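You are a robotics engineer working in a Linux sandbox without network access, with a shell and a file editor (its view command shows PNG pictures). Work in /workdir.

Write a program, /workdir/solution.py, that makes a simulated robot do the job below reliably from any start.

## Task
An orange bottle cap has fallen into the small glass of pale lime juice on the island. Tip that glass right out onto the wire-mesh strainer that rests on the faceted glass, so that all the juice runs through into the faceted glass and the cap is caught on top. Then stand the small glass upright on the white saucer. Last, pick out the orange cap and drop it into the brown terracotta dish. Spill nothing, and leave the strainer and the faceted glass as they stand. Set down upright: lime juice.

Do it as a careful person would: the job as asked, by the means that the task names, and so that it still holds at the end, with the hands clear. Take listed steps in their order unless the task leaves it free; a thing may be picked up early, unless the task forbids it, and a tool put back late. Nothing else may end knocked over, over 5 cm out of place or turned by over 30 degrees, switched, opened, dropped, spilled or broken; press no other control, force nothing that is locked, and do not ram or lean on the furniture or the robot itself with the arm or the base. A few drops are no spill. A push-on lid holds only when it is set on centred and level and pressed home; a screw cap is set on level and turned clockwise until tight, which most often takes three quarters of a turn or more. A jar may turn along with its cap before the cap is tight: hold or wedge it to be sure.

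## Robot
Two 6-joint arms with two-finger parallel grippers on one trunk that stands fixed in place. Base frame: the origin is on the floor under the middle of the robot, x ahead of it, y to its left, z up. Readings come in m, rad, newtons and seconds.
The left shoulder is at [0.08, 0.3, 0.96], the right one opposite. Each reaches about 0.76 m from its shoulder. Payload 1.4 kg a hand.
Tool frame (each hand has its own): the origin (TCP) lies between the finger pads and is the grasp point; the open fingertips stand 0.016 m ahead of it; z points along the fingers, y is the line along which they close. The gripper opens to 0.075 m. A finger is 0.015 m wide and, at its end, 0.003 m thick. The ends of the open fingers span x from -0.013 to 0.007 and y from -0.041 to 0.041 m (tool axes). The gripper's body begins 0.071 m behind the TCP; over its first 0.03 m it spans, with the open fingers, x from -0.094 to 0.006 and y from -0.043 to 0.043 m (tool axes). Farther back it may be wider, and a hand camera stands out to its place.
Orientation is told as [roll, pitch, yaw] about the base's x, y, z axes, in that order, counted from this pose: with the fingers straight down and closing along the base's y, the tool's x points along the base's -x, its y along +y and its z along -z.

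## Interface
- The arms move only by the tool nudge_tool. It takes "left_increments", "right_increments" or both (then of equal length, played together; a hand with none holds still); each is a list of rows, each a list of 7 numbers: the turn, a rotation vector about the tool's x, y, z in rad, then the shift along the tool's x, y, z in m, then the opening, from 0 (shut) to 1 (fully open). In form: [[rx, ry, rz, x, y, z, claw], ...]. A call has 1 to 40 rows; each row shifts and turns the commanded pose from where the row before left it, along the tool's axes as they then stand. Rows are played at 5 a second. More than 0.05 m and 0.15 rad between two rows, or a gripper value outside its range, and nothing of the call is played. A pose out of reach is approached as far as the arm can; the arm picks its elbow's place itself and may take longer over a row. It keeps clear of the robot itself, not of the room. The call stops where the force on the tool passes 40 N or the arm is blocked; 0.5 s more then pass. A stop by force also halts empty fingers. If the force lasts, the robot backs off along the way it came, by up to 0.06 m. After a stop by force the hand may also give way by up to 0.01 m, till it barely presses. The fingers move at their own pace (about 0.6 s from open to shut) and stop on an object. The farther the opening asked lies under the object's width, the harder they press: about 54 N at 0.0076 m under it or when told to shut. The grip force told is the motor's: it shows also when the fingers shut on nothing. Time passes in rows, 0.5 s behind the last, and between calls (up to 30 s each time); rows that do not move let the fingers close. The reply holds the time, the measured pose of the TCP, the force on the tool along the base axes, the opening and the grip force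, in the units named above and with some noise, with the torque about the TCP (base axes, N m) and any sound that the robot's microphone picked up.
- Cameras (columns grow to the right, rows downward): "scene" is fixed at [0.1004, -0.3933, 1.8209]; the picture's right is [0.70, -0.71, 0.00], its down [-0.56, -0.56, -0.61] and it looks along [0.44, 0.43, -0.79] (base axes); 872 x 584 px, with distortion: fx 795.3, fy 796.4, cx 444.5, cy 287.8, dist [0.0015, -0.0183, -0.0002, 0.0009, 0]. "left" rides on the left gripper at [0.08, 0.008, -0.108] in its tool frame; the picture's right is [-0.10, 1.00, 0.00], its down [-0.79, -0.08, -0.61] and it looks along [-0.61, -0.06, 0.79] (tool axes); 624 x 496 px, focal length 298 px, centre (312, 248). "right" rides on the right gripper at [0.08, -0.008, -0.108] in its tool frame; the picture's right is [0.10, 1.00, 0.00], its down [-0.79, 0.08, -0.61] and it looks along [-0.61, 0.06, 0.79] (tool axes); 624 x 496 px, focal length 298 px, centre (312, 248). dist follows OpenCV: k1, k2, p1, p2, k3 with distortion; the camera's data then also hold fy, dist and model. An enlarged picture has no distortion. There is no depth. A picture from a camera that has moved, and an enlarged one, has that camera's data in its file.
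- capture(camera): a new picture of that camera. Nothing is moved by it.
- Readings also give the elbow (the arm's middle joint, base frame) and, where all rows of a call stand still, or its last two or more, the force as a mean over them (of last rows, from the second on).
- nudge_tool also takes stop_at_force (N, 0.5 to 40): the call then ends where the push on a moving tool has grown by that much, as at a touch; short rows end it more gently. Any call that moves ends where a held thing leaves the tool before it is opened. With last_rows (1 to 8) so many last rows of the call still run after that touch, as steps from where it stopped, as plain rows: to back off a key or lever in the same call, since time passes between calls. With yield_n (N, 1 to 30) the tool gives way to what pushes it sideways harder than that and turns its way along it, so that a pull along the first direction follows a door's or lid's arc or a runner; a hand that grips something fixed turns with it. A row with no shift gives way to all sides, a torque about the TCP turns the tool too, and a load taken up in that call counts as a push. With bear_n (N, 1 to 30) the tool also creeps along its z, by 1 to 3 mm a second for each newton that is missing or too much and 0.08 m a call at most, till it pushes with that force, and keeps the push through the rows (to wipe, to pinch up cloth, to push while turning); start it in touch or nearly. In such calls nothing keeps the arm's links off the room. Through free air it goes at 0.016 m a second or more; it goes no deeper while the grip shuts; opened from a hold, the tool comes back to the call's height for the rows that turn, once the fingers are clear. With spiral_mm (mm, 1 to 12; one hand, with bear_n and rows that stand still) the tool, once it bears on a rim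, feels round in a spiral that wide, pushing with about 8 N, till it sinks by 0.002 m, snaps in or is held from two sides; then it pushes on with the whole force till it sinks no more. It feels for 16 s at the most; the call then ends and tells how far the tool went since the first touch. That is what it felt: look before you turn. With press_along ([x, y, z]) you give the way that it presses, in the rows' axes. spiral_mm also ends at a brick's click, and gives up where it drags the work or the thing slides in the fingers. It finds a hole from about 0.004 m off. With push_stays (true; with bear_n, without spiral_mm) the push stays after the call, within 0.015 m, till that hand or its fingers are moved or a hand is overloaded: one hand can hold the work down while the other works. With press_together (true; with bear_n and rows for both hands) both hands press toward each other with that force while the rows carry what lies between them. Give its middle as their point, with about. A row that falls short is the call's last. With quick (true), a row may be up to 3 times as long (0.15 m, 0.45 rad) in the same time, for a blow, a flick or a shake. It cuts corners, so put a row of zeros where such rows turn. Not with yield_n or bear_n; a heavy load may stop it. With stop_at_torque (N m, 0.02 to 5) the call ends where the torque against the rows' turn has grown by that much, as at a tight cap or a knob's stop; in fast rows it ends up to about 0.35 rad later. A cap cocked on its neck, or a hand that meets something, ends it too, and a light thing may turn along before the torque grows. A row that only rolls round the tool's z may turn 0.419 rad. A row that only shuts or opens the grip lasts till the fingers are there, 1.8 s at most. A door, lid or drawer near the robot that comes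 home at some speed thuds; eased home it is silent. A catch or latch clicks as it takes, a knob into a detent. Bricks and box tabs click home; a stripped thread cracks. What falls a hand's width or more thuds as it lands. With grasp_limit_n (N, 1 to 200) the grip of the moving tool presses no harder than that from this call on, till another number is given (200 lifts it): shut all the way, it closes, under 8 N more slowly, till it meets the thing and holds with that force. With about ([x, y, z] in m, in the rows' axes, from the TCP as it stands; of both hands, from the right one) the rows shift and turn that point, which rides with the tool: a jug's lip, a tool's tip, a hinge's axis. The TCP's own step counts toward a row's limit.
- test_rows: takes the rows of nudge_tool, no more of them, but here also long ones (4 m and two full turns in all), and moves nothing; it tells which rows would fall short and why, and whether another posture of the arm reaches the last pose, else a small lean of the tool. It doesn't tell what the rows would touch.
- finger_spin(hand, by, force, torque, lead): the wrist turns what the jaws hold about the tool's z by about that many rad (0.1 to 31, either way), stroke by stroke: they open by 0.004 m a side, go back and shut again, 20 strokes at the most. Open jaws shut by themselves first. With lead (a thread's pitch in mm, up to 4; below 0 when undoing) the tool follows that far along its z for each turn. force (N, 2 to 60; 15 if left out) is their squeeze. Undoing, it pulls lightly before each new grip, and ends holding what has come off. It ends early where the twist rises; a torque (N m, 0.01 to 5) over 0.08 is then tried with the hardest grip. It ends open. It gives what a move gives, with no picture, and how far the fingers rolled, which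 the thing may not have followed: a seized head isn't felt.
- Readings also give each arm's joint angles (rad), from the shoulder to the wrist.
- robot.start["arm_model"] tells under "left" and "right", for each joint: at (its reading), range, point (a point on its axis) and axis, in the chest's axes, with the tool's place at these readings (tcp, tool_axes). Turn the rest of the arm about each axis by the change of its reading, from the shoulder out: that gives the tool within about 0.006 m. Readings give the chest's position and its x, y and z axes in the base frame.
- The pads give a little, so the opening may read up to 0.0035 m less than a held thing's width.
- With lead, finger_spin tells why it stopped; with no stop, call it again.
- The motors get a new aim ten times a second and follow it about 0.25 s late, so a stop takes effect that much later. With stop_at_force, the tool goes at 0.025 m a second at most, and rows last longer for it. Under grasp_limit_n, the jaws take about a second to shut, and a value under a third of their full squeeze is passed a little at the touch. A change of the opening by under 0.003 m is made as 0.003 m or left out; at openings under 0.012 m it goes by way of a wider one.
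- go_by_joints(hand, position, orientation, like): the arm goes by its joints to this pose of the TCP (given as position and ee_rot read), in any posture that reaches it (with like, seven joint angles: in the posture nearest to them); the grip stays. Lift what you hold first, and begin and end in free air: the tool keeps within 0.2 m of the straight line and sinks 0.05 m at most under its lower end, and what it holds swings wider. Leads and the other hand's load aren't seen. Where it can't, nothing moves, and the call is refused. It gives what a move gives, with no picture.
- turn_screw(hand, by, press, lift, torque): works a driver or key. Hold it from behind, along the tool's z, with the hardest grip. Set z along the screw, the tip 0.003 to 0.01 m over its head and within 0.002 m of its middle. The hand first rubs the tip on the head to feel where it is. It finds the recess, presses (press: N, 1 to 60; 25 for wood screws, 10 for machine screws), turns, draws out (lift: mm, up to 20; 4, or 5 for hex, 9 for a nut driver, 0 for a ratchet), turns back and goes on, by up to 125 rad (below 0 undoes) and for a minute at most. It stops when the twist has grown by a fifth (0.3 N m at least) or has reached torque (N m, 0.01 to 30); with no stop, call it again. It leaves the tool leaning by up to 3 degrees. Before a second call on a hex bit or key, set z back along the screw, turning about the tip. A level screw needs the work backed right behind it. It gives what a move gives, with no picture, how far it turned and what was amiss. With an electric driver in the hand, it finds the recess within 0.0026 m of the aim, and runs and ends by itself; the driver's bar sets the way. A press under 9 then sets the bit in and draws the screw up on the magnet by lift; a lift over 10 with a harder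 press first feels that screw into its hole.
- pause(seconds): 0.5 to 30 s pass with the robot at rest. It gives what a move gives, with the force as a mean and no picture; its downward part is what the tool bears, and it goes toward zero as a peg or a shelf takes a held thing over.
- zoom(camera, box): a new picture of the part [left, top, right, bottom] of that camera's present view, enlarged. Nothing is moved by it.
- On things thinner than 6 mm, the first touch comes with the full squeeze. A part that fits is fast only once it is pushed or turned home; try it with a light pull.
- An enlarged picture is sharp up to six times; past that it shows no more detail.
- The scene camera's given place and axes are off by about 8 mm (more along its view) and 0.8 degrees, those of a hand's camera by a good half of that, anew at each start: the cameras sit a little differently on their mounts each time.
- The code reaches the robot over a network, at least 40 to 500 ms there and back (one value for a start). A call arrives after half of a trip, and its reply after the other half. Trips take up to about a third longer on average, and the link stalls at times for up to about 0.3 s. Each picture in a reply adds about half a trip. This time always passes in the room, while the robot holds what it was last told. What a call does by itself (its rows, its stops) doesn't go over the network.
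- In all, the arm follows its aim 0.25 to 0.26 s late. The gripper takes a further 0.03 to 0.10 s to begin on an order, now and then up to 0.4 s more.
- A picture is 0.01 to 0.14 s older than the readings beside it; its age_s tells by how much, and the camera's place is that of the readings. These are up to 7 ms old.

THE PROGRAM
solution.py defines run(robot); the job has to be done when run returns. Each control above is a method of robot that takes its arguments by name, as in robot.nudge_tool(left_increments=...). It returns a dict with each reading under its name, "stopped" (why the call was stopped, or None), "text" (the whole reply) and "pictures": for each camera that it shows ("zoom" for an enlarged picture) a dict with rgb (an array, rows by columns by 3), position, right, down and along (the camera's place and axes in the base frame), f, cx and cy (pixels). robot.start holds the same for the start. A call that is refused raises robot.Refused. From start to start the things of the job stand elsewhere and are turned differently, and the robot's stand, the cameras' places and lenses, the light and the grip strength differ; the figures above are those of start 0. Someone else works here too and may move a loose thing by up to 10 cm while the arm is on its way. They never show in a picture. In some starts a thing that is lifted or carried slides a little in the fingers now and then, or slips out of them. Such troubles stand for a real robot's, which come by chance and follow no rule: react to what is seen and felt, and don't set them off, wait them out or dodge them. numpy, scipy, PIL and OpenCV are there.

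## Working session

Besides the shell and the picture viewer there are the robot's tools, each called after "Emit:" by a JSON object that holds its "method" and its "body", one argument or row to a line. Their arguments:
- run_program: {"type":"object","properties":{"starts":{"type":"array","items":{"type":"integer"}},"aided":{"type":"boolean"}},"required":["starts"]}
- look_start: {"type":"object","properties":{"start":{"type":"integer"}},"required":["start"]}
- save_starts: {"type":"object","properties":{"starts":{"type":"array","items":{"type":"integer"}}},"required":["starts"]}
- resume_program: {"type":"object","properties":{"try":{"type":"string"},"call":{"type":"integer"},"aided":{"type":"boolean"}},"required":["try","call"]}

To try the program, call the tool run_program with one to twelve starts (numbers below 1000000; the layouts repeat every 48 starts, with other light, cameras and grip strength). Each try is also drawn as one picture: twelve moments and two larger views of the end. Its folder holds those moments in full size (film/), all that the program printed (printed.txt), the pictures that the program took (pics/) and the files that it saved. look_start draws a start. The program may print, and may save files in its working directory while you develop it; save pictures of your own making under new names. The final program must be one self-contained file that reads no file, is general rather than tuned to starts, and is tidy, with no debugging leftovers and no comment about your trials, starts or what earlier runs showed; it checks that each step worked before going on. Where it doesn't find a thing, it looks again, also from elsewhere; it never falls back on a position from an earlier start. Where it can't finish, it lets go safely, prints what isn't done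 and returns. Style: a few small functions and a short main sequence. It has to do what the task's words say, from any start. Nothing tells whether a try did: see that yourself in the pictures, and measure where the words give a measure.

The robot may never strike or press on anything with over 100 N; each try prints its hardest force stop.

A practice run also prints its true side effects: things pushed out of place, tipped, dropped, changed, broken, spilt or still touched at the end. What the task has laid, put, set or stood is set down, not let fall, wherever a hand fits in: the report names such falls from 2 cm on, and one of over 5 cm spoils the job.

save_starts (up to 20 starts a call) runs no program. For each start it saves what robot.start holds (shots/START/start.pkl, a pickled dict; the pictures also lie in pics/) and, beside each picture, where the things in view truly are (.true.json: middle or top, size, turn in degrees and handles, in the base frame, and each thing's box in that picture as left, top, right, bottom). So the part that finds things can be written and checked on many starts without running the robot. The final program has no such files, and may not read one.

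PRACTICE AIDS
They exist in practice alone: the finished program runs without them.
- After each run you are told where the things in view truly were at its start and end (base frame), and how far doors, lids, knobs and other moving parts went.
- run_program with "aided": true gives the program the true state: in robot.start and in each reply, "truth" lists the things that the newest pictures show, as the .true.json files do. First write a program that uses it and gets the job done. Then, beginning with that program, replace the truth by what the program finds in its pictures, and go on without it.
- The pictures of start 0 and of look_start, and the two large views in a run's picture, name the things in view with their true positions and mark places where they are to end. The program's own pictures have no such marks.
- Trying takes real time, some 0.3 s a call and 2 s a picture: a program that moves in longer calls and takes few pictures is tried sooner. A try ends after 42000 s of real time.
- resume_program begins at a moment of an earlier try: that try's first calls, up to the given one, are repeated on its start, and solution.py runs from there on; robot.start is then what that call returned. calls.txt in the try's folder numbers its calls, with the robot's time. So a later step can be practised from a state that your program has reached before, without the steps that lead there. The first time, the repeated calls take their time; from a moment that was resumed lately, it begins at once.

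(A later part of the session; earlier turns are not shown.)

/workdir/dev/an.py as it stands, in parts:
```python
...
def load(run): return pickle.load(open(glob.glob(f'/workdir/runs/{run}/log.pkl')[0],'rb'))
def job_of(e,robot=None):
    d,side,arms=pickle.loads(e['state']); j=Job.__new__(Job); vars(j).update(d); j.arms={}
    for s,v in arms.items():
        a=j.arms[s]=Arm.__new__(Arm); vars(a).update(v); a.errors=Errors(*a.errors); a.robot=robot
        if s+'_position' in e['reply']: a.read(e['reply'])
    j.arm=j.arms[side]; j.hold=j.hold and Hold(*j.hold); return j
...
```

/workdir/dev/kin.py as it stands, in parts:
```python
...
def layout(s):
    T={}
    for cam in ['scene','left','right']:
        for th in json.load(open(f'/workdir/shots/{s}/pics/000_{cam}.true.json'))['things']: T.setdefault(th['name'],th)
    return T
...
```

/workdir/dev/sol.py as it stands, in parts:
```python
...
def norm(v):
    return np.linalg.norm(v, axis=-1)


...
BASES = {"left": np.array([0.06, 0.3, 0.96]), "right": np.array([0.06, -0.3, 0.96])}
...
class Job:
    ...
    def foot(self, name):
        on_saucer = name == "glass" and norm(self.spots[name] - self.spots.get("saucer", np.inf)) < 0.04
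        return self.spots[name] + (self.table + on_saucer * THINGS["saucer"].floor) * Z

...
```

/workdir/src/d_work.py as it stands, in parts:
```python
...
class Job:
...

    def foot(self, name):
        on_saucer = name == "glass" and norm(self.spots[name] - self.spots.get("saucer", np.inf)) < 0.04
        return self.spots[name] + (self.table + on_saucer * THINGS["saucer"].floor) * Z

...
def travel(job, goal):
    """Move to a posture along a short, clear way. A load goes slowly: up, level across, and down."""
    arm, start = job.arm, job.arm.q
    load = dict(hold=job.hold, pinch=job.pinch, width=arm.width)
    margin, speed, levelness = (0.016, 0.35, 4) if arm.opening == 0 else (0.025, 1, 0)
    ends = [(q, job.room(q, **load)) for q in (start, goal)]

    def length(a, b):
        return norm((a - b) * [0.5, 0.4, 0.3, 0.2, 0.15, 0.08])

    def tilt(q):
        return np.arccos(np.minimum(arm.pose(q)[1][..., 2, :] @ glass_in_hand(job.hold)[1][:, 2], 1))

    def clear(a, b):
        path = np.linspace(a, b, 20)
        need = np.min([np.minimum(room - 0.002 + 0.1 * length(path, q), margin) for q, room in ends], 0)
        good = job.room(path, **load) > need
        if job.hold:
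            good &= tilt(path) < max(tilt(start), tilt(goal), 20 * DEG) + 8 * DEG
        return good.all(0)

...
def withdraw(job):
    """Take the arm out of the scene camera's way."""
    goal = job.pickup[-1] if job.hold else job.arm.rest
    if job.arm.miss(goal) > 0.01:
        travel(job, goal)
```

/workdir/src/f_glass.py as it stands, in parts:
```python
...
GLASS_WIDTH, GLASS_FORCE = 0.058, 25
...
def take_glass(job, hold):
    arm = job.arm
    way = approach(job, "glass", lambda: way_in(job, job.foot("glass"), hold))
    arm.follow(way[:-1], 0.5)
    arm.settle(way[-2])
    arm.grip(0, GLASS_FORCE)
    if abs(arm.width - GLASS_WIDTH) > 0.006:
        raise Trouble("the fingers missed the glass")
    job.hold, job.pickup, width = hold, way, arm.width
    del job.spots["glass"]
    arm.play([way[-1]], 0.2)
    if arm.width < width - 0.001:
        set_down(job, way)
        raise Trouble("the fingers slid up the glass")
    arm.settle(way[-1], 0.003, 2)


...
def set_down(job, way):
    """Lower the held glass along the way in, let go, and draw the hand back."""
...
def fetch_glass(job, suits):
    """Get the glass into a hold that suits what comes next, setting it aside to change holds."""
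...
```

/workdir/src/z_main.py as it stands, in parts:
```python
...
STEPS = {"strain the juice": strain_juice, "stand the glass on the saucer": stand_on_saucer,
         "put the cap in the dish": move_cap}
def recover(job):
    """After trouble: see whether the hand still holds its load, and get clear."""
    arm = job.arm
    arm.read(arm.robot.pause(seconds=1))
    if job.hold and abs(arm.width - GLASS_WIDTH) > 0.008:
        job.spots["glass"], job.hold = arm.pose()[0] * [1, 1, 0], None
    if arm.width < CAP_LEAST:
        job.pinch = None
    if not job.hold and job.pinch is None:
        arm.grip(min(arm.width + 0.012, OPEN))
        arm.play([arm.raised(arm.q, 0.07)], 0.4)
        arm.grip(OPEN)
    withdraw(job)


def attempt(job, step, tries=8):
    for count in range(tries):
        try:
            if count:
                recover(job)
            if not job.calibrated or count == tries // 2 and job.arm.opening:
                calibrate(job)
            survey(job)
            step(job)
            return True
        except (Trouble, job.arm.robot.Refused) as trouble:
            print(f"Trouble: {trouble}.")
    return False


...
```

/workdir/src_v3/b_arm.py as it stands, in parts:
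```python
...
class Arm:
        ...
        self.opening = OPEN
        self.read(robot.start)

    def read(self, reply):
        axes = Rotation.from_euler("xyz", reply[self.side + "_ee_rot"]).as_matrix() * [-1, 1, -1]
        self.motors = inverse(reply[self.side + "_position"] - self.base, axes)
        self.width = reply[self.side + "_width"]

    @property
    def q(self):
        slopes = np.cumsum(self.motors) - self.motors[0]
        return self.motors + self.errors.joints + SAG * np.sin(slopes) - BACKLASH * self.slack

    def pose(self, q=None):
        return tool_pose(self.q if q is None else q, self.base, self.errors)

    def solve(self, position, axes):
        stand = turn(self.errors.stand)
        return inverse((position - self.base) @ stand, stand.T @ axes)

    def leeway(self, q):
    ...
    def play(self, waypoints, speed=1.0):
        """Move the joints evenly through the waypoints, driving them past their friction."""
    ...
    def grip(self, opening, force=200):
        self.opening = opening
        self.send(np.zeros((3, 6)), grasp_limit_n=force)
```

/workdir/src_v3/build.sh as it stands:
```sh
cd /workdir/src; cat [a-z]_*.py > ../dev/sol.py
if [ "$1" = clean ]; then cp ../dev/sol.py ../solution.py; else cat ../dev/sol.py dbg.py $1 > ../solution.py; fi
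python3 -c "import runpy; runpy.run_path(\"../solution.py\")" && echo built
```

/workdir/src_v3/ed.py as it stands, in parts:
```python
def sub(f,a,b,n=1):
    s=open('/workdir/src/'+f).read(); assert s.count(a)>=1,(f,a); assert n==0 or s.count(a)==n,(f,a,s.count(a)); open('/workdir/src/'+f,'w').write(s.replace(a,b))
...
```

```bash
cd /workdir/dev; cat > t20.py <<'E'
from an import *
from kin import layout
import sol
for r in sorted(glob.glob('../runs/02[678]*')):
    n=int(r[17:]); L=load(r[8:]); TR={}; T=layout(n%48); last=None
    for e in L:
        for k,v in e['truth'].items(): TR.setdefault(k,v)
    for e in L:
        j=job_of(e)
        if j.calibrated and j.table!=last:
            last=j.table; F=np.array(TR['faceted glass']['centre'])-0.045*Z
            print(n,'stand',((F-T['faceted glass']['centre'])[:2]*1e3).round(),j.arm.side[0],'cal err',((j.foot('strainer')-F)*1e3).round(),(j.arm.errors.joints*1e3).round(),(j.arm.errors.scene_shift*1e3).round())
E
python3 t20.py | sed 's/\.//g; s/  */ /g'
```

```text
52 stand [0 0] r cal err [-1 -5 -3] [ 2 18 -19 28 27 -28] [ 6 -3 11]
54 stand [ 1 -50] r cal err [ 3 -3 -2] [-6 8 -5 6 15 54] [-7 4 -1]
56 stand [0 0] r cal err [ 1 6 -3] [ 1 3 3 -11 -20 5] [1 3 1]
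61 stand [154 -94] r cal err [-3 -3 -6] [ 9 7 16 -2 28 -17] [-4 15 6]
61 stand [154 -94] l cal err [-10 -1 -3] [ 4 6 8 40 9 -20] [-12 13 1]
61 stand [154 -94] r cal err [ -0 -3 -15] [ 7 14 22 -7 22 -21] [-3 15 -3]
64 stand [0 0] r cal err [-3 4 1] [ 1 10 -4 10 -15 60] [ -7 9 -14]
65 stand [0 0] r cal err [-8 -3 -3] [ -4 0 3 33 6 -27] [ 8 -6 -1]
67 stand [-53 99] r cal err [10 2 -4] [ 0 3 -2 -36 -6 36] [18 -2 2]
69 stand [ 100 -100] r cal err [-9 -4 -3] [ 3 -1 14 26 34 15] [-4 -5 -6]
70 stand [99 -7] r cal err [-5 -4 -1] [ -8 5 15 16 -12 -33] [ 1 4 -6]
70 stand [99 -7] l cal err [-3 0 -4] [ 4 -3 15 11 2 -6] [ -7 13 -10]
73 stand [0 0] r cal err [-21 3 2] [ 4 6 -9 91 -13 -1] [ -1 18 -13]
94 stand [0 0] r cal err [ 3 -3 -5] [ 13 6 23 -33 42 -4] [ 3 -16 3]
94 stand [0 0] l cal err [ 7 -1 -7] [ 6 2 14 -42 16 10] [ 8 -9 9]
49 stand [0 0] r cal err [-2 2 -6] [-0 -4 18 -8 -8 24] [-9 8 -8]
50 stand [-100 -2] r cal err [ 6 -6 -3] [ -3 -0 8 -26 25 11] [ 8 -15 -2]
51 stand [0 0] r cal err [-5 -5 -1] [ 7 2 3 21 30 -73] [ -2 0 -10]
53 stand [0 0] r cal err [ 3 2 -3] [ -3 10 -10 -4 -30 -40] [ 4 -2 -12]
53 stand [0 0] l cal err [-0 -2 -8] [-2 13 -1 0 2 10] [ 1 5 -15]
55 stand [0 0] r cal err [-13 0 -4] [ 7 19 -1 57 19 -10] [-10 0 7]
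55 stand [0 0] r cal err [-13 1 -5] [ 7 19 -1 58 20 -11] [-10 0 6]
67 stand [-53 99] r cal err [11 2 -5] [ -1 5 2 -40 -7 36] [18 -2 3]
67 stand [-53 99] l cal err [-11 3 -1] [ -8 11 -8 54 -24 97] [ 5 2 -1]
55 stand [0 0] r cal err [-13 3 -1] [ 10 16 -9 63 19 -10] [-12 -1 8]
55 stand [0 0] r cal err [-17 -1 -3] [ 4 6 3 62 12 -17] [-16 2 10]
57 stand [0 0] r cal err [10 1 0] [ 6 2 -17 -29 14 -0] [ 6 2 -17]
57 stand [0 0] l cal err [ 8 -2 -7] [ 0 -1 18 -53 11 -36] [ 10 3 -20]
58 stand [0 0] r cal err [ 6 3 -4] [ 1 3 0 -28 -6 51] [11 4 3]
59 stand [0 0] r cal err [13 0 -3] [ 7 -0 -5 -55 24 43] [ 15 -12 8]
60 stand [0 0] r cal err [-21 1 1] [ 1 18 -6 84 -4 -33] [-22 8 -16]
60 stand [0 0] l cal err [-1 1 -2] [-2 -3 8 -6 1 36] [ 4 11 -14]
62 stand [0 0] r cal err [ 4 2 -4] [ 19 3 -3 -20 35 -23] [-1 -2 -8]
63 stand [ 51 -48] r cal err [ 2 -3 -5] [ 7 -1 15 -22 27 -34] [ 3 -6 -1]
63 stand [ 51 -48] r cal err [ 2 -5 -6] [ 8 -3 16 -22 32 -30] [ 2 -5 -6]
66 stand [0 0] r cal err [-18 5 -2] [ 10 10 -5 66 -8 -45] [ 0 -8 9]
68 stand [0 0] r cal err [ 4 -3 -1] [-1 7 -5 -6 14 3] [ 2 -4 -2]
71 stand [151 46] r cal err [25 4 -8] [ -2 9 13 -114 -12 16] [ 8 13 6]
71 stand [151 46] l cal err [-14 4 10] [ 2 31 -72 125 -10 21] [-19 14 25]
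```

Emit:
{"method": "save_starts", "body": {
  "starts": [100,101,102,103,104,105,106,107,108,109,110,111,112,113,114,115,116,117,118,119]
}}

```text
shots/100: start.pkl, pics/000_scene.true.json, pics/000_right.true.json, pics/000_left.true.json
shots/101: start.pkl, pics/000_scene.true.json, pics/000_right.true.json, pics/000_left.true.json
shots/102: start.pkl, pics/000_scene.true.json, pics/000_right.true.json, pics/000_left.true.json
shots/103: start.pkl, pics/000_scene.true.json, pics/000_right.true.json, pics/000_left.true.json
shots/104: start.pkl, pics/000_scene.true.json, pics/000_right.true.json, pics/000_left.true.json
shots/105: start.pkl, pics/000_scene.true.json, pics/000_right.true.json, pics/000_left.true.json
shots/106: start.pkl, pics/000_scene.true.json, pics/000_right.true.json, pics/000_left.true.json
shots/107: start.pkl, pics/000_scene.true.json, pics/000_right.true.json, pics/000_left.true.json
shots/108: start.pkl, pics/000_scene.true.json, pics/000_right.true.json, pics/000_left.true.json
shots/109: start.pkl, pics/000_scene.true.json, pics/000_right.true.json, pics/000_left.true.json
shots/110: start.pkl, pics/000_scene.true.json, pics/000_right.true.json, pics/000_left.true.json
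shots/111: start.pkl, pics/000_scene.true.json, pics/000_right.true.json, pics/000_left.true.json
shots/112: start.pkl, pics/000_scene.true.json, pics/000_right.true.json, pics/000_left.true.json
shots/113: start.pkl, pics/000_scene.true.json, pics/000_right.true.json, pics/000_left.true.json
shots/114: start.pkl, pics/000_scene.true.json, pics/000_right.true.json, pics/000_left.true.json
shots/115: start.pkl, pics/000_scene.true.json, pics/000_right.true.json, pics/000_left.true.json
shots/116: start.pkl, pics/000_scene.true.json, pics/000_right.true.json, pics/000_left.true.json
shots/117: start.pkl, pics/000_scene.true.json, pics/000_right.true.json, pics/000_left.true.json
shots/118: start.pkl, pics/000_scene.true.json, pics/000_right.true.json, pics/000_left.true.json
shots/119: start.pkl, pics/000_scene.true.json, pics/000_right.true.json, pics/000_left.true.json
```

Emit:
{"method": "save_starts", "body": {
  "starts": [120,121,122,123,124,125,126,127,128,129,130,131,132,133,134,135,136,137,138,139]
}}

```text
shots/120: start.pkl, pics/000_scene.true.json, pics/000_right.true.json, pics/000_left.true.json
shots/121: start.pkl, pics/000_scene.true.json, pics/000_right.true.json, pics/000_left.true.json
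shots/122: start.pkl, pics/000_scene.true.json, pics/000_right.true.json, pics/000_left.true.json
shots/123: start.pkl, pics/000_scene.true.json, pics/000_right.true.json, pics/000_left.true.json
shots/124: start.pkl, pics/000_scene.true.json, pics/000_right.true.json, pics/000_left.true.json
shots/125: start.pkl, pics/000_scene.true.json, pics/000_right.true.json, pics/000_left.true.json
shots/126: start.pkl, pics/000_scene.true.json, pics/000_right.true.json, pics/000_left.true.json
shots/127: start.pkl, pics/000_scene.true.json, pics/000_right.true.json, pics/000_left.true.json
shots/128: start.pkl, pics/000_scene.true.json, pics/000_right.true.json, pics/000_left.true.json
shots/129: start.pkl, pics/000_scene.true.json, pics/000_right.true.json, pics/000_left.true.json
shots/130: start.pkl, pics/000_scene.true.json, pics/000_right.true.json, pics/000_left.true.json
shots/131: start.pkl, pics/000_scene.true.json, pics/000_right.true.json, pics/000_left.true.json
shots/132: start.pkl, pics/000_scene.true.json, pics/000_right.true.json, pics/000_left.true.json
shots/133: start.pkl, pics/000_scene.true.json, pics/000_right.true.json, pics/000_left.true.json
shots/134: start.pkl, pics/000_scene.true.json, pics/000_right.true.json, pics/000_left.true.json
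shots/135: start.pkl, pics/000_scene.true.json, pics/000_right.true.json, pics/000_left.true.json
shots/136: start.pkl, pics/000_scene.true.json, pics/000_right.true.json, pics/000_left.true.json
shots/137: start.pkl, pics/000_scene.true.json, pics/000_right.true.json, pics/000_left.true.json
shots/138: start.pkl, pics/000_scene.true.json, pics/000_right.true.json, pics/000_left.true.json
shots/139: start.pkl, pics/000_scene.true.json, pics/000_right.true.json, pics/000_left.true.json
```

Emit:
{"method": "save_starts", "body": {
  "starts": [140,141,142,143,144,145,146,147,148,149,150,151,152,153,154,155,156,157,158,159]
}}

```text
shots/140: start.pkl, pics/000_scene.true.json, pics/000_right.true.json, pics/000_left.true.json
shots/141: start.pkl, pics/000_scene.true.json, pics/000_right.true.json, pics/000_left.true.json
shots/142: start.pkl, pics/000_scene.true.json, pics/000_right.true.json, pics/000_left.true.json
shots/143: start.pkl, pics/000_scene.true.json, pics/000_right.true.json, pics/000_left.true.json
shots/144: start.pkl, pics/000_scene.true.json, pics/000_right.true.json, pics/000_left.true.json
shots/145: start.pkl, pics/000_scene.true.json, pics/000_right.true.json, pics/000_left.true.json
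shots/146: start.pkl, pics/000_scene.true.json, pics/000_right.true.json, pics/000_left.true.json
shots/147: start.pkl, pics/000_scene.true.json, pics/000_right.true.json, pics/000_left.true.json
shots/148: start.pkl, pics/000_scene.true.json, pics/000_right.true.json, pics/000_left.true.json
shots/149: start.pkl, pics/000_scene.true.json, pics/000_right.true.json, pics/000_left.true.json
shots/150: start.pkl, pics/000_scene.true.json, pics/000_right.true.json, pics/000_left.true.json
shots/151: start.pkl, pics/000_scene.true.json, pics/000_right.true.json, pics/000_left.true.json
shots/152: start.pkl, pics/000_scene.true.json, pics/000_right.true.json, pics/000_left.true.json
shots/153: start.pkl, pics/000_scene.true.json, pics/000_right.true.json, pics/000_left.true.json
shots/154: start.pkl, pics/000_scene.true.json, pics/000_right.true.json, pics/000_left.true.json
shots/155: start.pkl, pics/000_scene.true.json, pics/000_right.true.json, pics/000_left.true.json
shots/156: start.pkl, pics/000_scene.true.json, pics/000_right.true.json, pics/000_left.true.json
shots/157: start.pkl, pics/000_scene.true.json, pics/000_right.true.json, pics/000_left.true.json
shots/158: start.pkl, pics/000_scene.true.json, pics/000_right.true.json, pics/000_left.true.json
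shots/159: start.pkl, pics/000_scene.true.json, pics/000_right.true.json, pics/000_left.true.json
```

Emit:
{"method": "save_starts", "body": {
  "starts": [160,161,162,163,164,165,166,167,168,169,170,171,172,173,174,175,176,177,178,71]
}}

```text
shots/160: start.pkl, pics/000_scene.true.json, pics/000_right.true.json, pics/000_left.true.json
shots/161: start.pkl, pics/000_scene.true.json, pics/000_right.true.json, pics/000_left.true.json
shots/162: start.pkl, pics/000_scene.true.json, pics/000_right.true.json, pics/000_left.true.json
shots/163: start.pkl, pics/000_scene.true.json, pics/000_right.true.json, pics/000_left.true.json
shots/164: start.pkl, pics/000_scene.true.json, pics/000_right.true.json, pics/000_left.true.json
shots/165: start.pkl, pics/000_scene.true.json, pics/000_right.true.json, pics/000_left.true.json
shots/166: start.pkl, pics/000_scene.true.json, pics/000_right.true.json, pics/000_left.true.json
shots/167: start.pkl, pics/000_scene.true.json, pics/000_right.true.json, pics/000_left.true.json
shots/168: start.pkl, pics/000_scene.true.json, pics/000_right.true.json, pics/000_left.true.json
shots/169: start.pkl, pics/000_scene.true.json, pics/000_right.true.json, pics/000_left.true.json
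shots/170: start.pkl, pics/000_scene.true.json, pics/000_right.true.json, pics/000_left.true.json
shots/171: start.pkl, pics/000_scene.true.json, pics/000_right.true.json, pics/000_left.true.json
shots/172: start.pkl, pics/000_scene.true.json, pics/000_right.true.json, pics/000_left.true.json
shots/173: start.pkl, pics/000_scene.true.json, pics/000_right.true.json, pics/000_left.true.json
shots/174: start.pkl, pics/000_scene.true.json, pics/000_right.true.json, pics/000_left.true.json
shots/175: start.pkl, pics/000_scene.true.json, pics/000_right.true.json, pics/000_left.true.json
shots/176: start.pkl, pics/000_scene.true.json, pics/000_right.true.json, pics/000_left.true.json
shots/177: start.pkl, pics/000_scene.true.json, pics/000_right.true.json, pics/000_left.true.json
shots/178: start.pkl, pics/000_scene.true.json, pics/000_right.true.json, pics/000_left.true.json
shots/71: start.pkl, pics/000_scene.true.json, pics/000_right.true.json, pics/000_left.true.json
```

```bash
cd /workdir/dev; df -h /workdir | tail -1; python3 - <<'E'
from an import *
from kin import layout
import os
N=sorted(map(int,os.listdir('../shots')))
for name,key in (('salt saucer','top'),('faceted glass','centre'),('lime juice glass','centre'),('terracotta dish','centre')):
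    D=[]
    for n in N:
        T=layout(n)
        if name not in T: print('missing',name,n); continue
        s=np.array(T[name][key]); D.append((round(float(min(norm((s-b)[:2]) for b in BASES.values())),3),n))
    print(name,len(D),sorted(D)[-8:],sorted(D)[:2])
print(len({tuple(np.round(layout(n)['faceted glass']['centre'][:2],2)) for n in N}))
E
```

```text
/dev/vda        252G   11G   71G  14% /
salt saucer 128 [(0.682, 162), (0.689, 10), (0.689, 106), (0.689, 154), (0.723, 46), (0.732, 71), (0.732, 119), (0.732, 167)] [(0.494, 44), (0.515, 170)]
faceted glass 128 [(0.653, 168), (0.656, 24), (0.662, 2), (0.662, 146), (0.664, 28), (0.664, 172), (0.684, 43), (0.684, 139)] [(0.359, 23), (0.382, 150)]
lime juice glass 128 [(0.535, 100), (0.535, 148), (0.535, 162), (0.545, 71), (0.545, 119), (0.545, 167), (0.562, 124), (0.568, 46)] [(0.332, 118), (0.375, 35)]
terracotta dish 128 [(0.65, 164), (0.67, 130), (0.67, 178), (0.674, 173), (0.677, 29), (0.677, 125), (0.732, 44), (0.77, 140)] [(0.355, 170), (0.383, 30)]
67
```

```bash
cd /workdir/src && python3 - <<'E'
from ed import *
sub('b_arm.py','''        self.width = reply[self.side + "_width"]''','''        self.width, self.squeeze = reply[self.side + "_width"], reply[self.side + "_grip_force"]''')
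sub('d_work.py','''    def foot(self, name):''','''    @property
    def loaded(self):
        return self.hold is not None or self.pinch is not None

    def foot(self, name):''')
sub('d_work.py','if arm.opening == 0 else','if job.loaded else')
sub('z_main.py','and job.arm.opening:','and not job.loaded:')
sub('z_main.py','if job.hold and abs(arm.width - GLASS_WIDTH) > 0.008:','if job.hold and arm.squeeze < 3:')
sub('f_glass.py','''    job.hold, job.pickup, width = hold, way, arm.width
''','''    job.hold, job.pickup, width = hold, way, arm.width
    arm.grip(width - 0.0025, GLASS_FORCE)
''')
E
cat > slip.py <<'E'
CNT=[0]
def lifts(job):
    while CNT[0]<3:
        CNT[0]+=1
        fetch_glass(job,lambda h:True); arm=job.arm
        p,R=arm.pose(); arm.play([arm.solve(p+[-0.01,0,0.05],R)],0.35); arm.play([arm.q-np.eye(6)[0]*0.25],0.35); arm.play([arm.q+np.eye(6)[0]*0.25],0.35)
        withdraw(job); set_down(job,job.pickup)
STEPS.clear(); STEPS['lifts']=lifts
attempt.__defaults__=(3,)
E
sh build.sh slip.py
```

```text
built
```

Emit:
{"method": "run_program", "body": {
  "starts": [55,63,66,28,44],
  "aided": true
}}

```text
start 55: the program ran to its end; ended at 281 s after 143 calls; force stops 0; side effects: none; picture: runs/033_start55/film.png
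truly, at the start (base frame, m): lime juice glass middle [0.556, -0.275, 0.948], turned -88.0 degrees; faceted glass middle [0.571, -0.023, 0.957], turned -132.0 degrees; salt saucer top [0.683, -0.237, 0.918], turned 99.0 degrees; bottle cap middle [0.556, -0.275, 0.93], turned -88.0 degrees; terracotta dish middle [0.618, 0.17, 0.932], turned -73.0 degrees; saucer middle [0.683, -0.237, 0.922], turned 99.0 degrees; tea strainer middle [0.618, -0.034, 1.003], turned 168.0 degrees; top left island unit drawer middle [0.701, 0.51, 0.775], slid to 0.0 (shut 0.0, open 0.475); right middle island unit door middle [0.523, -0.22, 0.504], turned to 0.0 degrees (shut 0.0, open 108.0)
truly, at the end (base frame, m): lime juice glass middle [0.543, -0.271, 0.948], turned -58.0 degrees; faceted glass middle [0.571, -0.023, 0.957], turned -132.0 degrees; salt saucer top [0.683, -0.237, 0.918], turned 99.0 degrees; terracotta dish middle [0.618, 0.17, 0.932], turned -73.0 degrees
truly, parts that move: top left island unit drawer slides from 0 (shut) to 475 (open) mm: 0 at the start, 0 to 0 on the way, 0 at the end; right middle island unit door turns from 0 (shut) to 108 (open) degrees: 0 at the start, 0 to 0 on the way, 0 at the end
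Trouble: stopped in row 2 (right hand): the held thing left the tool; the commanded pose is now the measured one.

start 63: the program ran to its end; ended at 273 s after 148 calls; force stops 0; side effects: none; picture: runs/033_start63/film.png
truly, at the start (base frame, m): lime juice glass middle [0.568, -0.189, 0.946], turned -88.0 degrees; faceted glass middle [0.578, -0.011, 0.955], turned 137.0 degrees; salt saucer top [0.733, -0.274, 0.917], turned -103.0 degrees; terracotta dish middle [0.655, 0.181, 0.93], turned 16.0 degrees; tea strainer middle [0.568, -0.058, 1.002], turned 77.0 degrees; saucer middle [0.733, -0.274, 0.92], turned -103.0 degrees; left middle island unit door middle [0.526, 0.154, 0.503], turned to 0.0 degrees (shut 0.0, open 108.0); right middle island unit door middle [0.535, -0.134, 0.503], turned to 0.0 degrees (shut 0.0, open 108.0); top left island unit drawer middle [0.71, 0.597, 0.773], slid to 0.0 (shut 0.0, open 0.475)
truly, at the end (base frame, m): lime juice glass middle [0.575, -0.193, 0.946], turned -92.0 degrees; faceted glass middle [0.578, -0.011, 0.955], turned 137.0 degrees; salt saucer top [0.733, -0.274, 0.917], turned -103.0 degrees; terracotta dish middle [0.655, 0.181, 0.93], turned 16.0 degrees
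truly, parts that move: left middle island unit door turns from 0 (shut) to 108 (open) degrees: 0 at the start, 0 to 0 on the way, 0 at the end; right middle island unit door turns from 0 (shut) to 108 (open) degrees: 0 at the start, 0 to 0 on the way, 0 at the end; top left island unit drawer slides from 0 (shut) to 475 (open) mm: 0 at the start, 0 to 0 on the way, 0 at the end
Trouble: the fingers slid up the glass.

start 66: the program ran to its end; ended at 238 s after 133 calls; force stops 0; side effects: none; picture: runs/033_start66/film.png
truly, at the start (base frame, m): lime juice glass middle [0.537, -0.298, 0.961], turned -84.0 degrees; faceted glass middle [0.484, -0.053, 0.97], turned 174.0 degrees; salt saucer top [0.697, -0.336, 0.932], turned -130.0 degrees; bottle cap middle [0.537, -0.298, 0.943], turned -84.0 degrees; terracotta dish middle [0.453, 0.208, 0.945], turned -81.0 degrees; tea strainer middle [0.503, -0.097, 1.017], turned 114.0 degrees; top left island unit drawer middle [0.626, 0.495, 0.788], slid to 0.0 (shut 0.0, open 0.475); saucer middle [0.697, -0.336, 0.935], turned -130.0 degrees; right middle island unit door middle [0.501, -0.245, 0.518], turned to 0.0 degrees (shut 0.0, open 108.0); second left island unit drawer middle [0.626, 0.495, 0.643], slid to 0.0 (shut 0.0, open 0.475)
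truly, at the end (base frame, m): lime juice glass middle [0.521, -0.299, 0.961], turned -78.0 degrees; faceted glass middle [0.484, -0.053, 0.97], turned 174.0 degrees; salt saucer top [0.697, -0.336, 0.932], turned -130.0 degrees; bottle cap middle [0.522, -0.301, 0.943], turned -85.0 degrees; terracotta dish middle [0.453, 0.208, 0.945], turned -81.0 degrees
truly, parts that move: top left island unit drawer slides from 0 (shut) to 475 (open) mm: 0 at the start, 0 to 0 on the way, 0 at the end; right middle island unit door turns from 0 (shut) to 108 (open) degrees: 0 at the start, 0 to 0 on the way, 0 at the end; second left island unit drawer slides from 0 (shut) to 475 (open) mm: 0 at the start, 0 to 0 on the way, 0 at the end
Trouble: stopped in row 6 (right hand): the held thing left the tool; the commanded pose is now the measured one.

start 28: the program ran to its end; ended at 202 s after 117 calls; force stops 0; side effects: none; picture: runs/033_start28/film.png
truly, at the start (base frame, m): lime juice glass middle [0.567, -0.148, 0.959], turned -87.0 degrees; faceted glass middle [0.663, 0.021, 0.968], turned 28.0 degrees; salt saucer top [0.7, -0.274, 0.929], turned 0.0 degrees; terracotta dish middle [0.58, 0.177, 0.942], turned -142.0 degrees; saucer middle [0.7, -0.274, 0.933], turned 0.0 degrees; right island unit drawer middle [0.754, -0.519, 0.786], slid to 0.0 (shut 0.0, open 0.475); tea strainer middle [0.622, 0.047, 1.014], turned -32.0 degrees; left middle island unit door middle [0.518, 0.194, 0.515], turned to 0.0 degrees (shut 0.0, open 108.0); right middle island unit door middle [0.533, -0.094, 0.515], turned to 0.0 degrees (shut 0.0, open 108.0)
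truly, at the end (base frame, m): lime juice glass middle [0.572, -0.139, 0.959], turned -86.0 degrees; faceted glass middle [0.663, 0.021, 0.968], turned 28.0 degrees; salt saucer top [0.7, -0.274, 0.929], turned 0.0 degrees; terracotta dish middle [0.58, 0.177, 0.942], turned -142.0 degrees
truly, parts that move: right island unit drawer slides from 0 (shut) to 475 (open) mm: 0 at the start, 0 to 0 on the way, 0 at the end; left middle island unit door turns from 0 (shut) to 108 (open) degrees: 0 at the start, 0 to 0 on the way, 0 at the end; right middle island unit door turns from 0 (shut) to 108 (open) degrees: 0 at the start, 0 to 0 on the way, 0 at the end

start 44: the program ran to its end; ended at 209 s after 109 calls; force stops 0; side effects: none; picture: runs/033_start44/film.png
truly, at the start (base frame, m): lime juice glass middle [0.44, -0.337, 0.953], turned -128.0 degrees; faceted glass middle [0.588, -0.159, 0.962], turned -164.0 degrees; salt saucer top [0.493, -0.538, 0.923], turned -100.0 degrees; bottle cap middle [0.439, -0.337, 0.935], turned -128.0 degrees; terracotta dish middle [0.749, 0.053, 0.937], turned 40.0 degrees; saucer middle [0.493, -0.538, 0.927], turned -100.0 degrees; right island unit drawer middle [0.336, -0.739, 0.78], slid to 0.0 (shut 0.0, open 0.475); lime half middle [0.487, -0.826, 0.948], turned -128.0 degrees
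truly, at the end (base frame, m): lime juice glass middle [0.447, -0.34, 0.953], turned -128.0 degrees; faceted glass middle [0.588, -0.159, 0.962], turned -164.0 degrees; salt saucer top [0.493, -0.538, 0.923], turned -100.0 degrees; bottle cap middle [0.452, -0.338, 0.935], turned -126.0 degrees; terracotta dish middle [0.749, 0.053, 0.937], turned 40.0 degrees; saucer middle [0.493, -0.538, 0.927], turned -100.0 degrees
truly, parts that move: right island unit drawer slides from 0 (shut) to 475 (open) mm: 0 at the start, 0 to 0 on the way, 0 at the end; right middle island unit door turns from 0 (shut) to 108 (open) degrees: 0 at the start, 0 to 0 on the way, 0 at the end
```

```bash
cd /workdir/dev; cat > t21.py <<'E'
from an import *
for r in sorted(glob.glob('../runs/'+sys.argv[1]+'*')):
    L=load(r[8:]); TR={}; o=r[8:]; was=False
    for e in L:
        TR.update(e['truth']); j=job_of(e)
        if e['call']=='nudge_tool' and j.hold and e['stack'][-2]!='settle':
            g=TR['lime juice glass']; z0=TR['faceted glass']['centre'][2]-0.045; foot=g['centre'][2]-0.036-z0
            o+=('\n  ' if not was else '')+' %d:%.0fN,z%.0f,h%.0f,t%d'%(e['n'],j.arm.squeeze,foot*1e3,(j.arm.pose()[0][2]-j.table-foot)*1e3,g['tilt'])+('!!' if e['reply']['stopped'] else '')
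        was=bool(j.hold)
    print(o)
E
python3 t21.py 029
```

```text
(no output)
```

```bash
cd /workdir/dev; python3 t21.py 033 | cut -c1-150
```

```text
033_start28
   43:24N,z0,h32,t0 44:25N,z22,h34,t3 46:25N,z87,h34,t0 47:25N,z89,h36,t1 48:24N,z90,h34,t1 49:25N,z72,h33,t1 52:25N,z0,h33,t0
   68:23N,z0,h34,t0 69:23N,z19,h36,t3 71:24N,z85,h37,t1 72:24N,z88,h37,t1 73:24N,z89,h36,t1 74:23N,z69,h35,t1 77:23N,z0,h35,t0 80:23N,z0,h36,t0
   98:23N,z0,h33,t0 99:23N,z22,h35,t2 102:22N,z88,h35,t1 103:22N,z92,h35,t1 104:22N,z93,h34,t1 105:23N,z70,h34,t1 108:23N,z0,h34,t1
033_start44
   40:22N,z0,h34,t0 41:22N,z25,h36,t2 43:22N,z84,h36,t0 44:19N,z84,h37,t1 45:19N,z86,h37,t1 46:19N,z68,h36,t2 48:19N,z0,h35,t1 51:19N,z4,h35,t1
   67:22N,z0,h37,t0 68:22N,z21,h38,t4 70:22N,z82,h38,t1 71:22N,z83,h38,t1 72:22N,z83,h39,t1 73:22N,z68,h39,t2 75:22N,z0,h37,t0 78:22N,z0,h38,t0
   95:22N,z0,h37,t0 96:22N,z21,h38,t3 98:22N,z80,h39,t1 99:22N,z81,h39,t1 100:22N,z82,h39,t1 101:19N,z68,h39,t1 103:19N,z0,h38,t0 104:19N,z0,h38,t1
033_start55
   44:16N,z0,h33,t0 45:16N,z23,h35,t2 47:16N,z85,h36,t0 48:16N,z85,h37,t1 49:15N,z87,h35,t1 50:15N,z70,h35,t1 54:15N,z0,h33,t0 57:16N,z1,h34,t0
   75:16N,z0,h34,t0 76:16N,z20,h36,t1 78:16N,z84,h36,t1 79:16N,z85,h37,t1 80:16N,z86,h36,t1 81:16N,z71,h35,t0 85:16N,z0,h34,t1 88:16N,z1,h34,t2
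   105:15N,z0,h32,t0 106:15N,z25,h34,t2
033_start63
   41:23N,z0,h33,t0 42:23N,z26,h34,t2 44:22N,z87,h34,t0 45:22N,z95,h34,t1 46:23N,z96,h34,t1 47:22N,z68,h35,t1 50:23N,z0,h33,t0
   72:23N,z0,h32,t0 73:22N,z29,h33,t2 75:22N,z89,h32,t0 76:22N,z92,h33,t0 77:19N,z92,h33,t0 78:16N,z68,h39,t4 80:16N,z2,h37,t4 81:16N,z2,h37,t4
   103:22N,z0,h34,t0 104:7N,z2,h64,t1 105:10N,z4,h56,t14 106:9N,z4,h59,t14
033_start66
   41:16N,z0,h33,t0 42:16N,z24,h35,t2 44:15N,z85,h36,t1 45:16N,z86,h36,t0 46:16N,z88,h36,t1 47:16N,z69,h35,t1 50:16N,z1,h32,t1
   68:16N,z0,h33,t0 69:16N,z23,h35,t2 71:0N,z0,h135,t0!!
   115:16N,z0,h34,t0 116:16N,z22,h35,t1 118:16N,z85,h35,t1 119:16N,z87,h36,t2 120:15N,z87,h35,t2 121:16N,z72,h34,t0 125:13N,z1,h33,t1 128:14N,z1,h34,t
```

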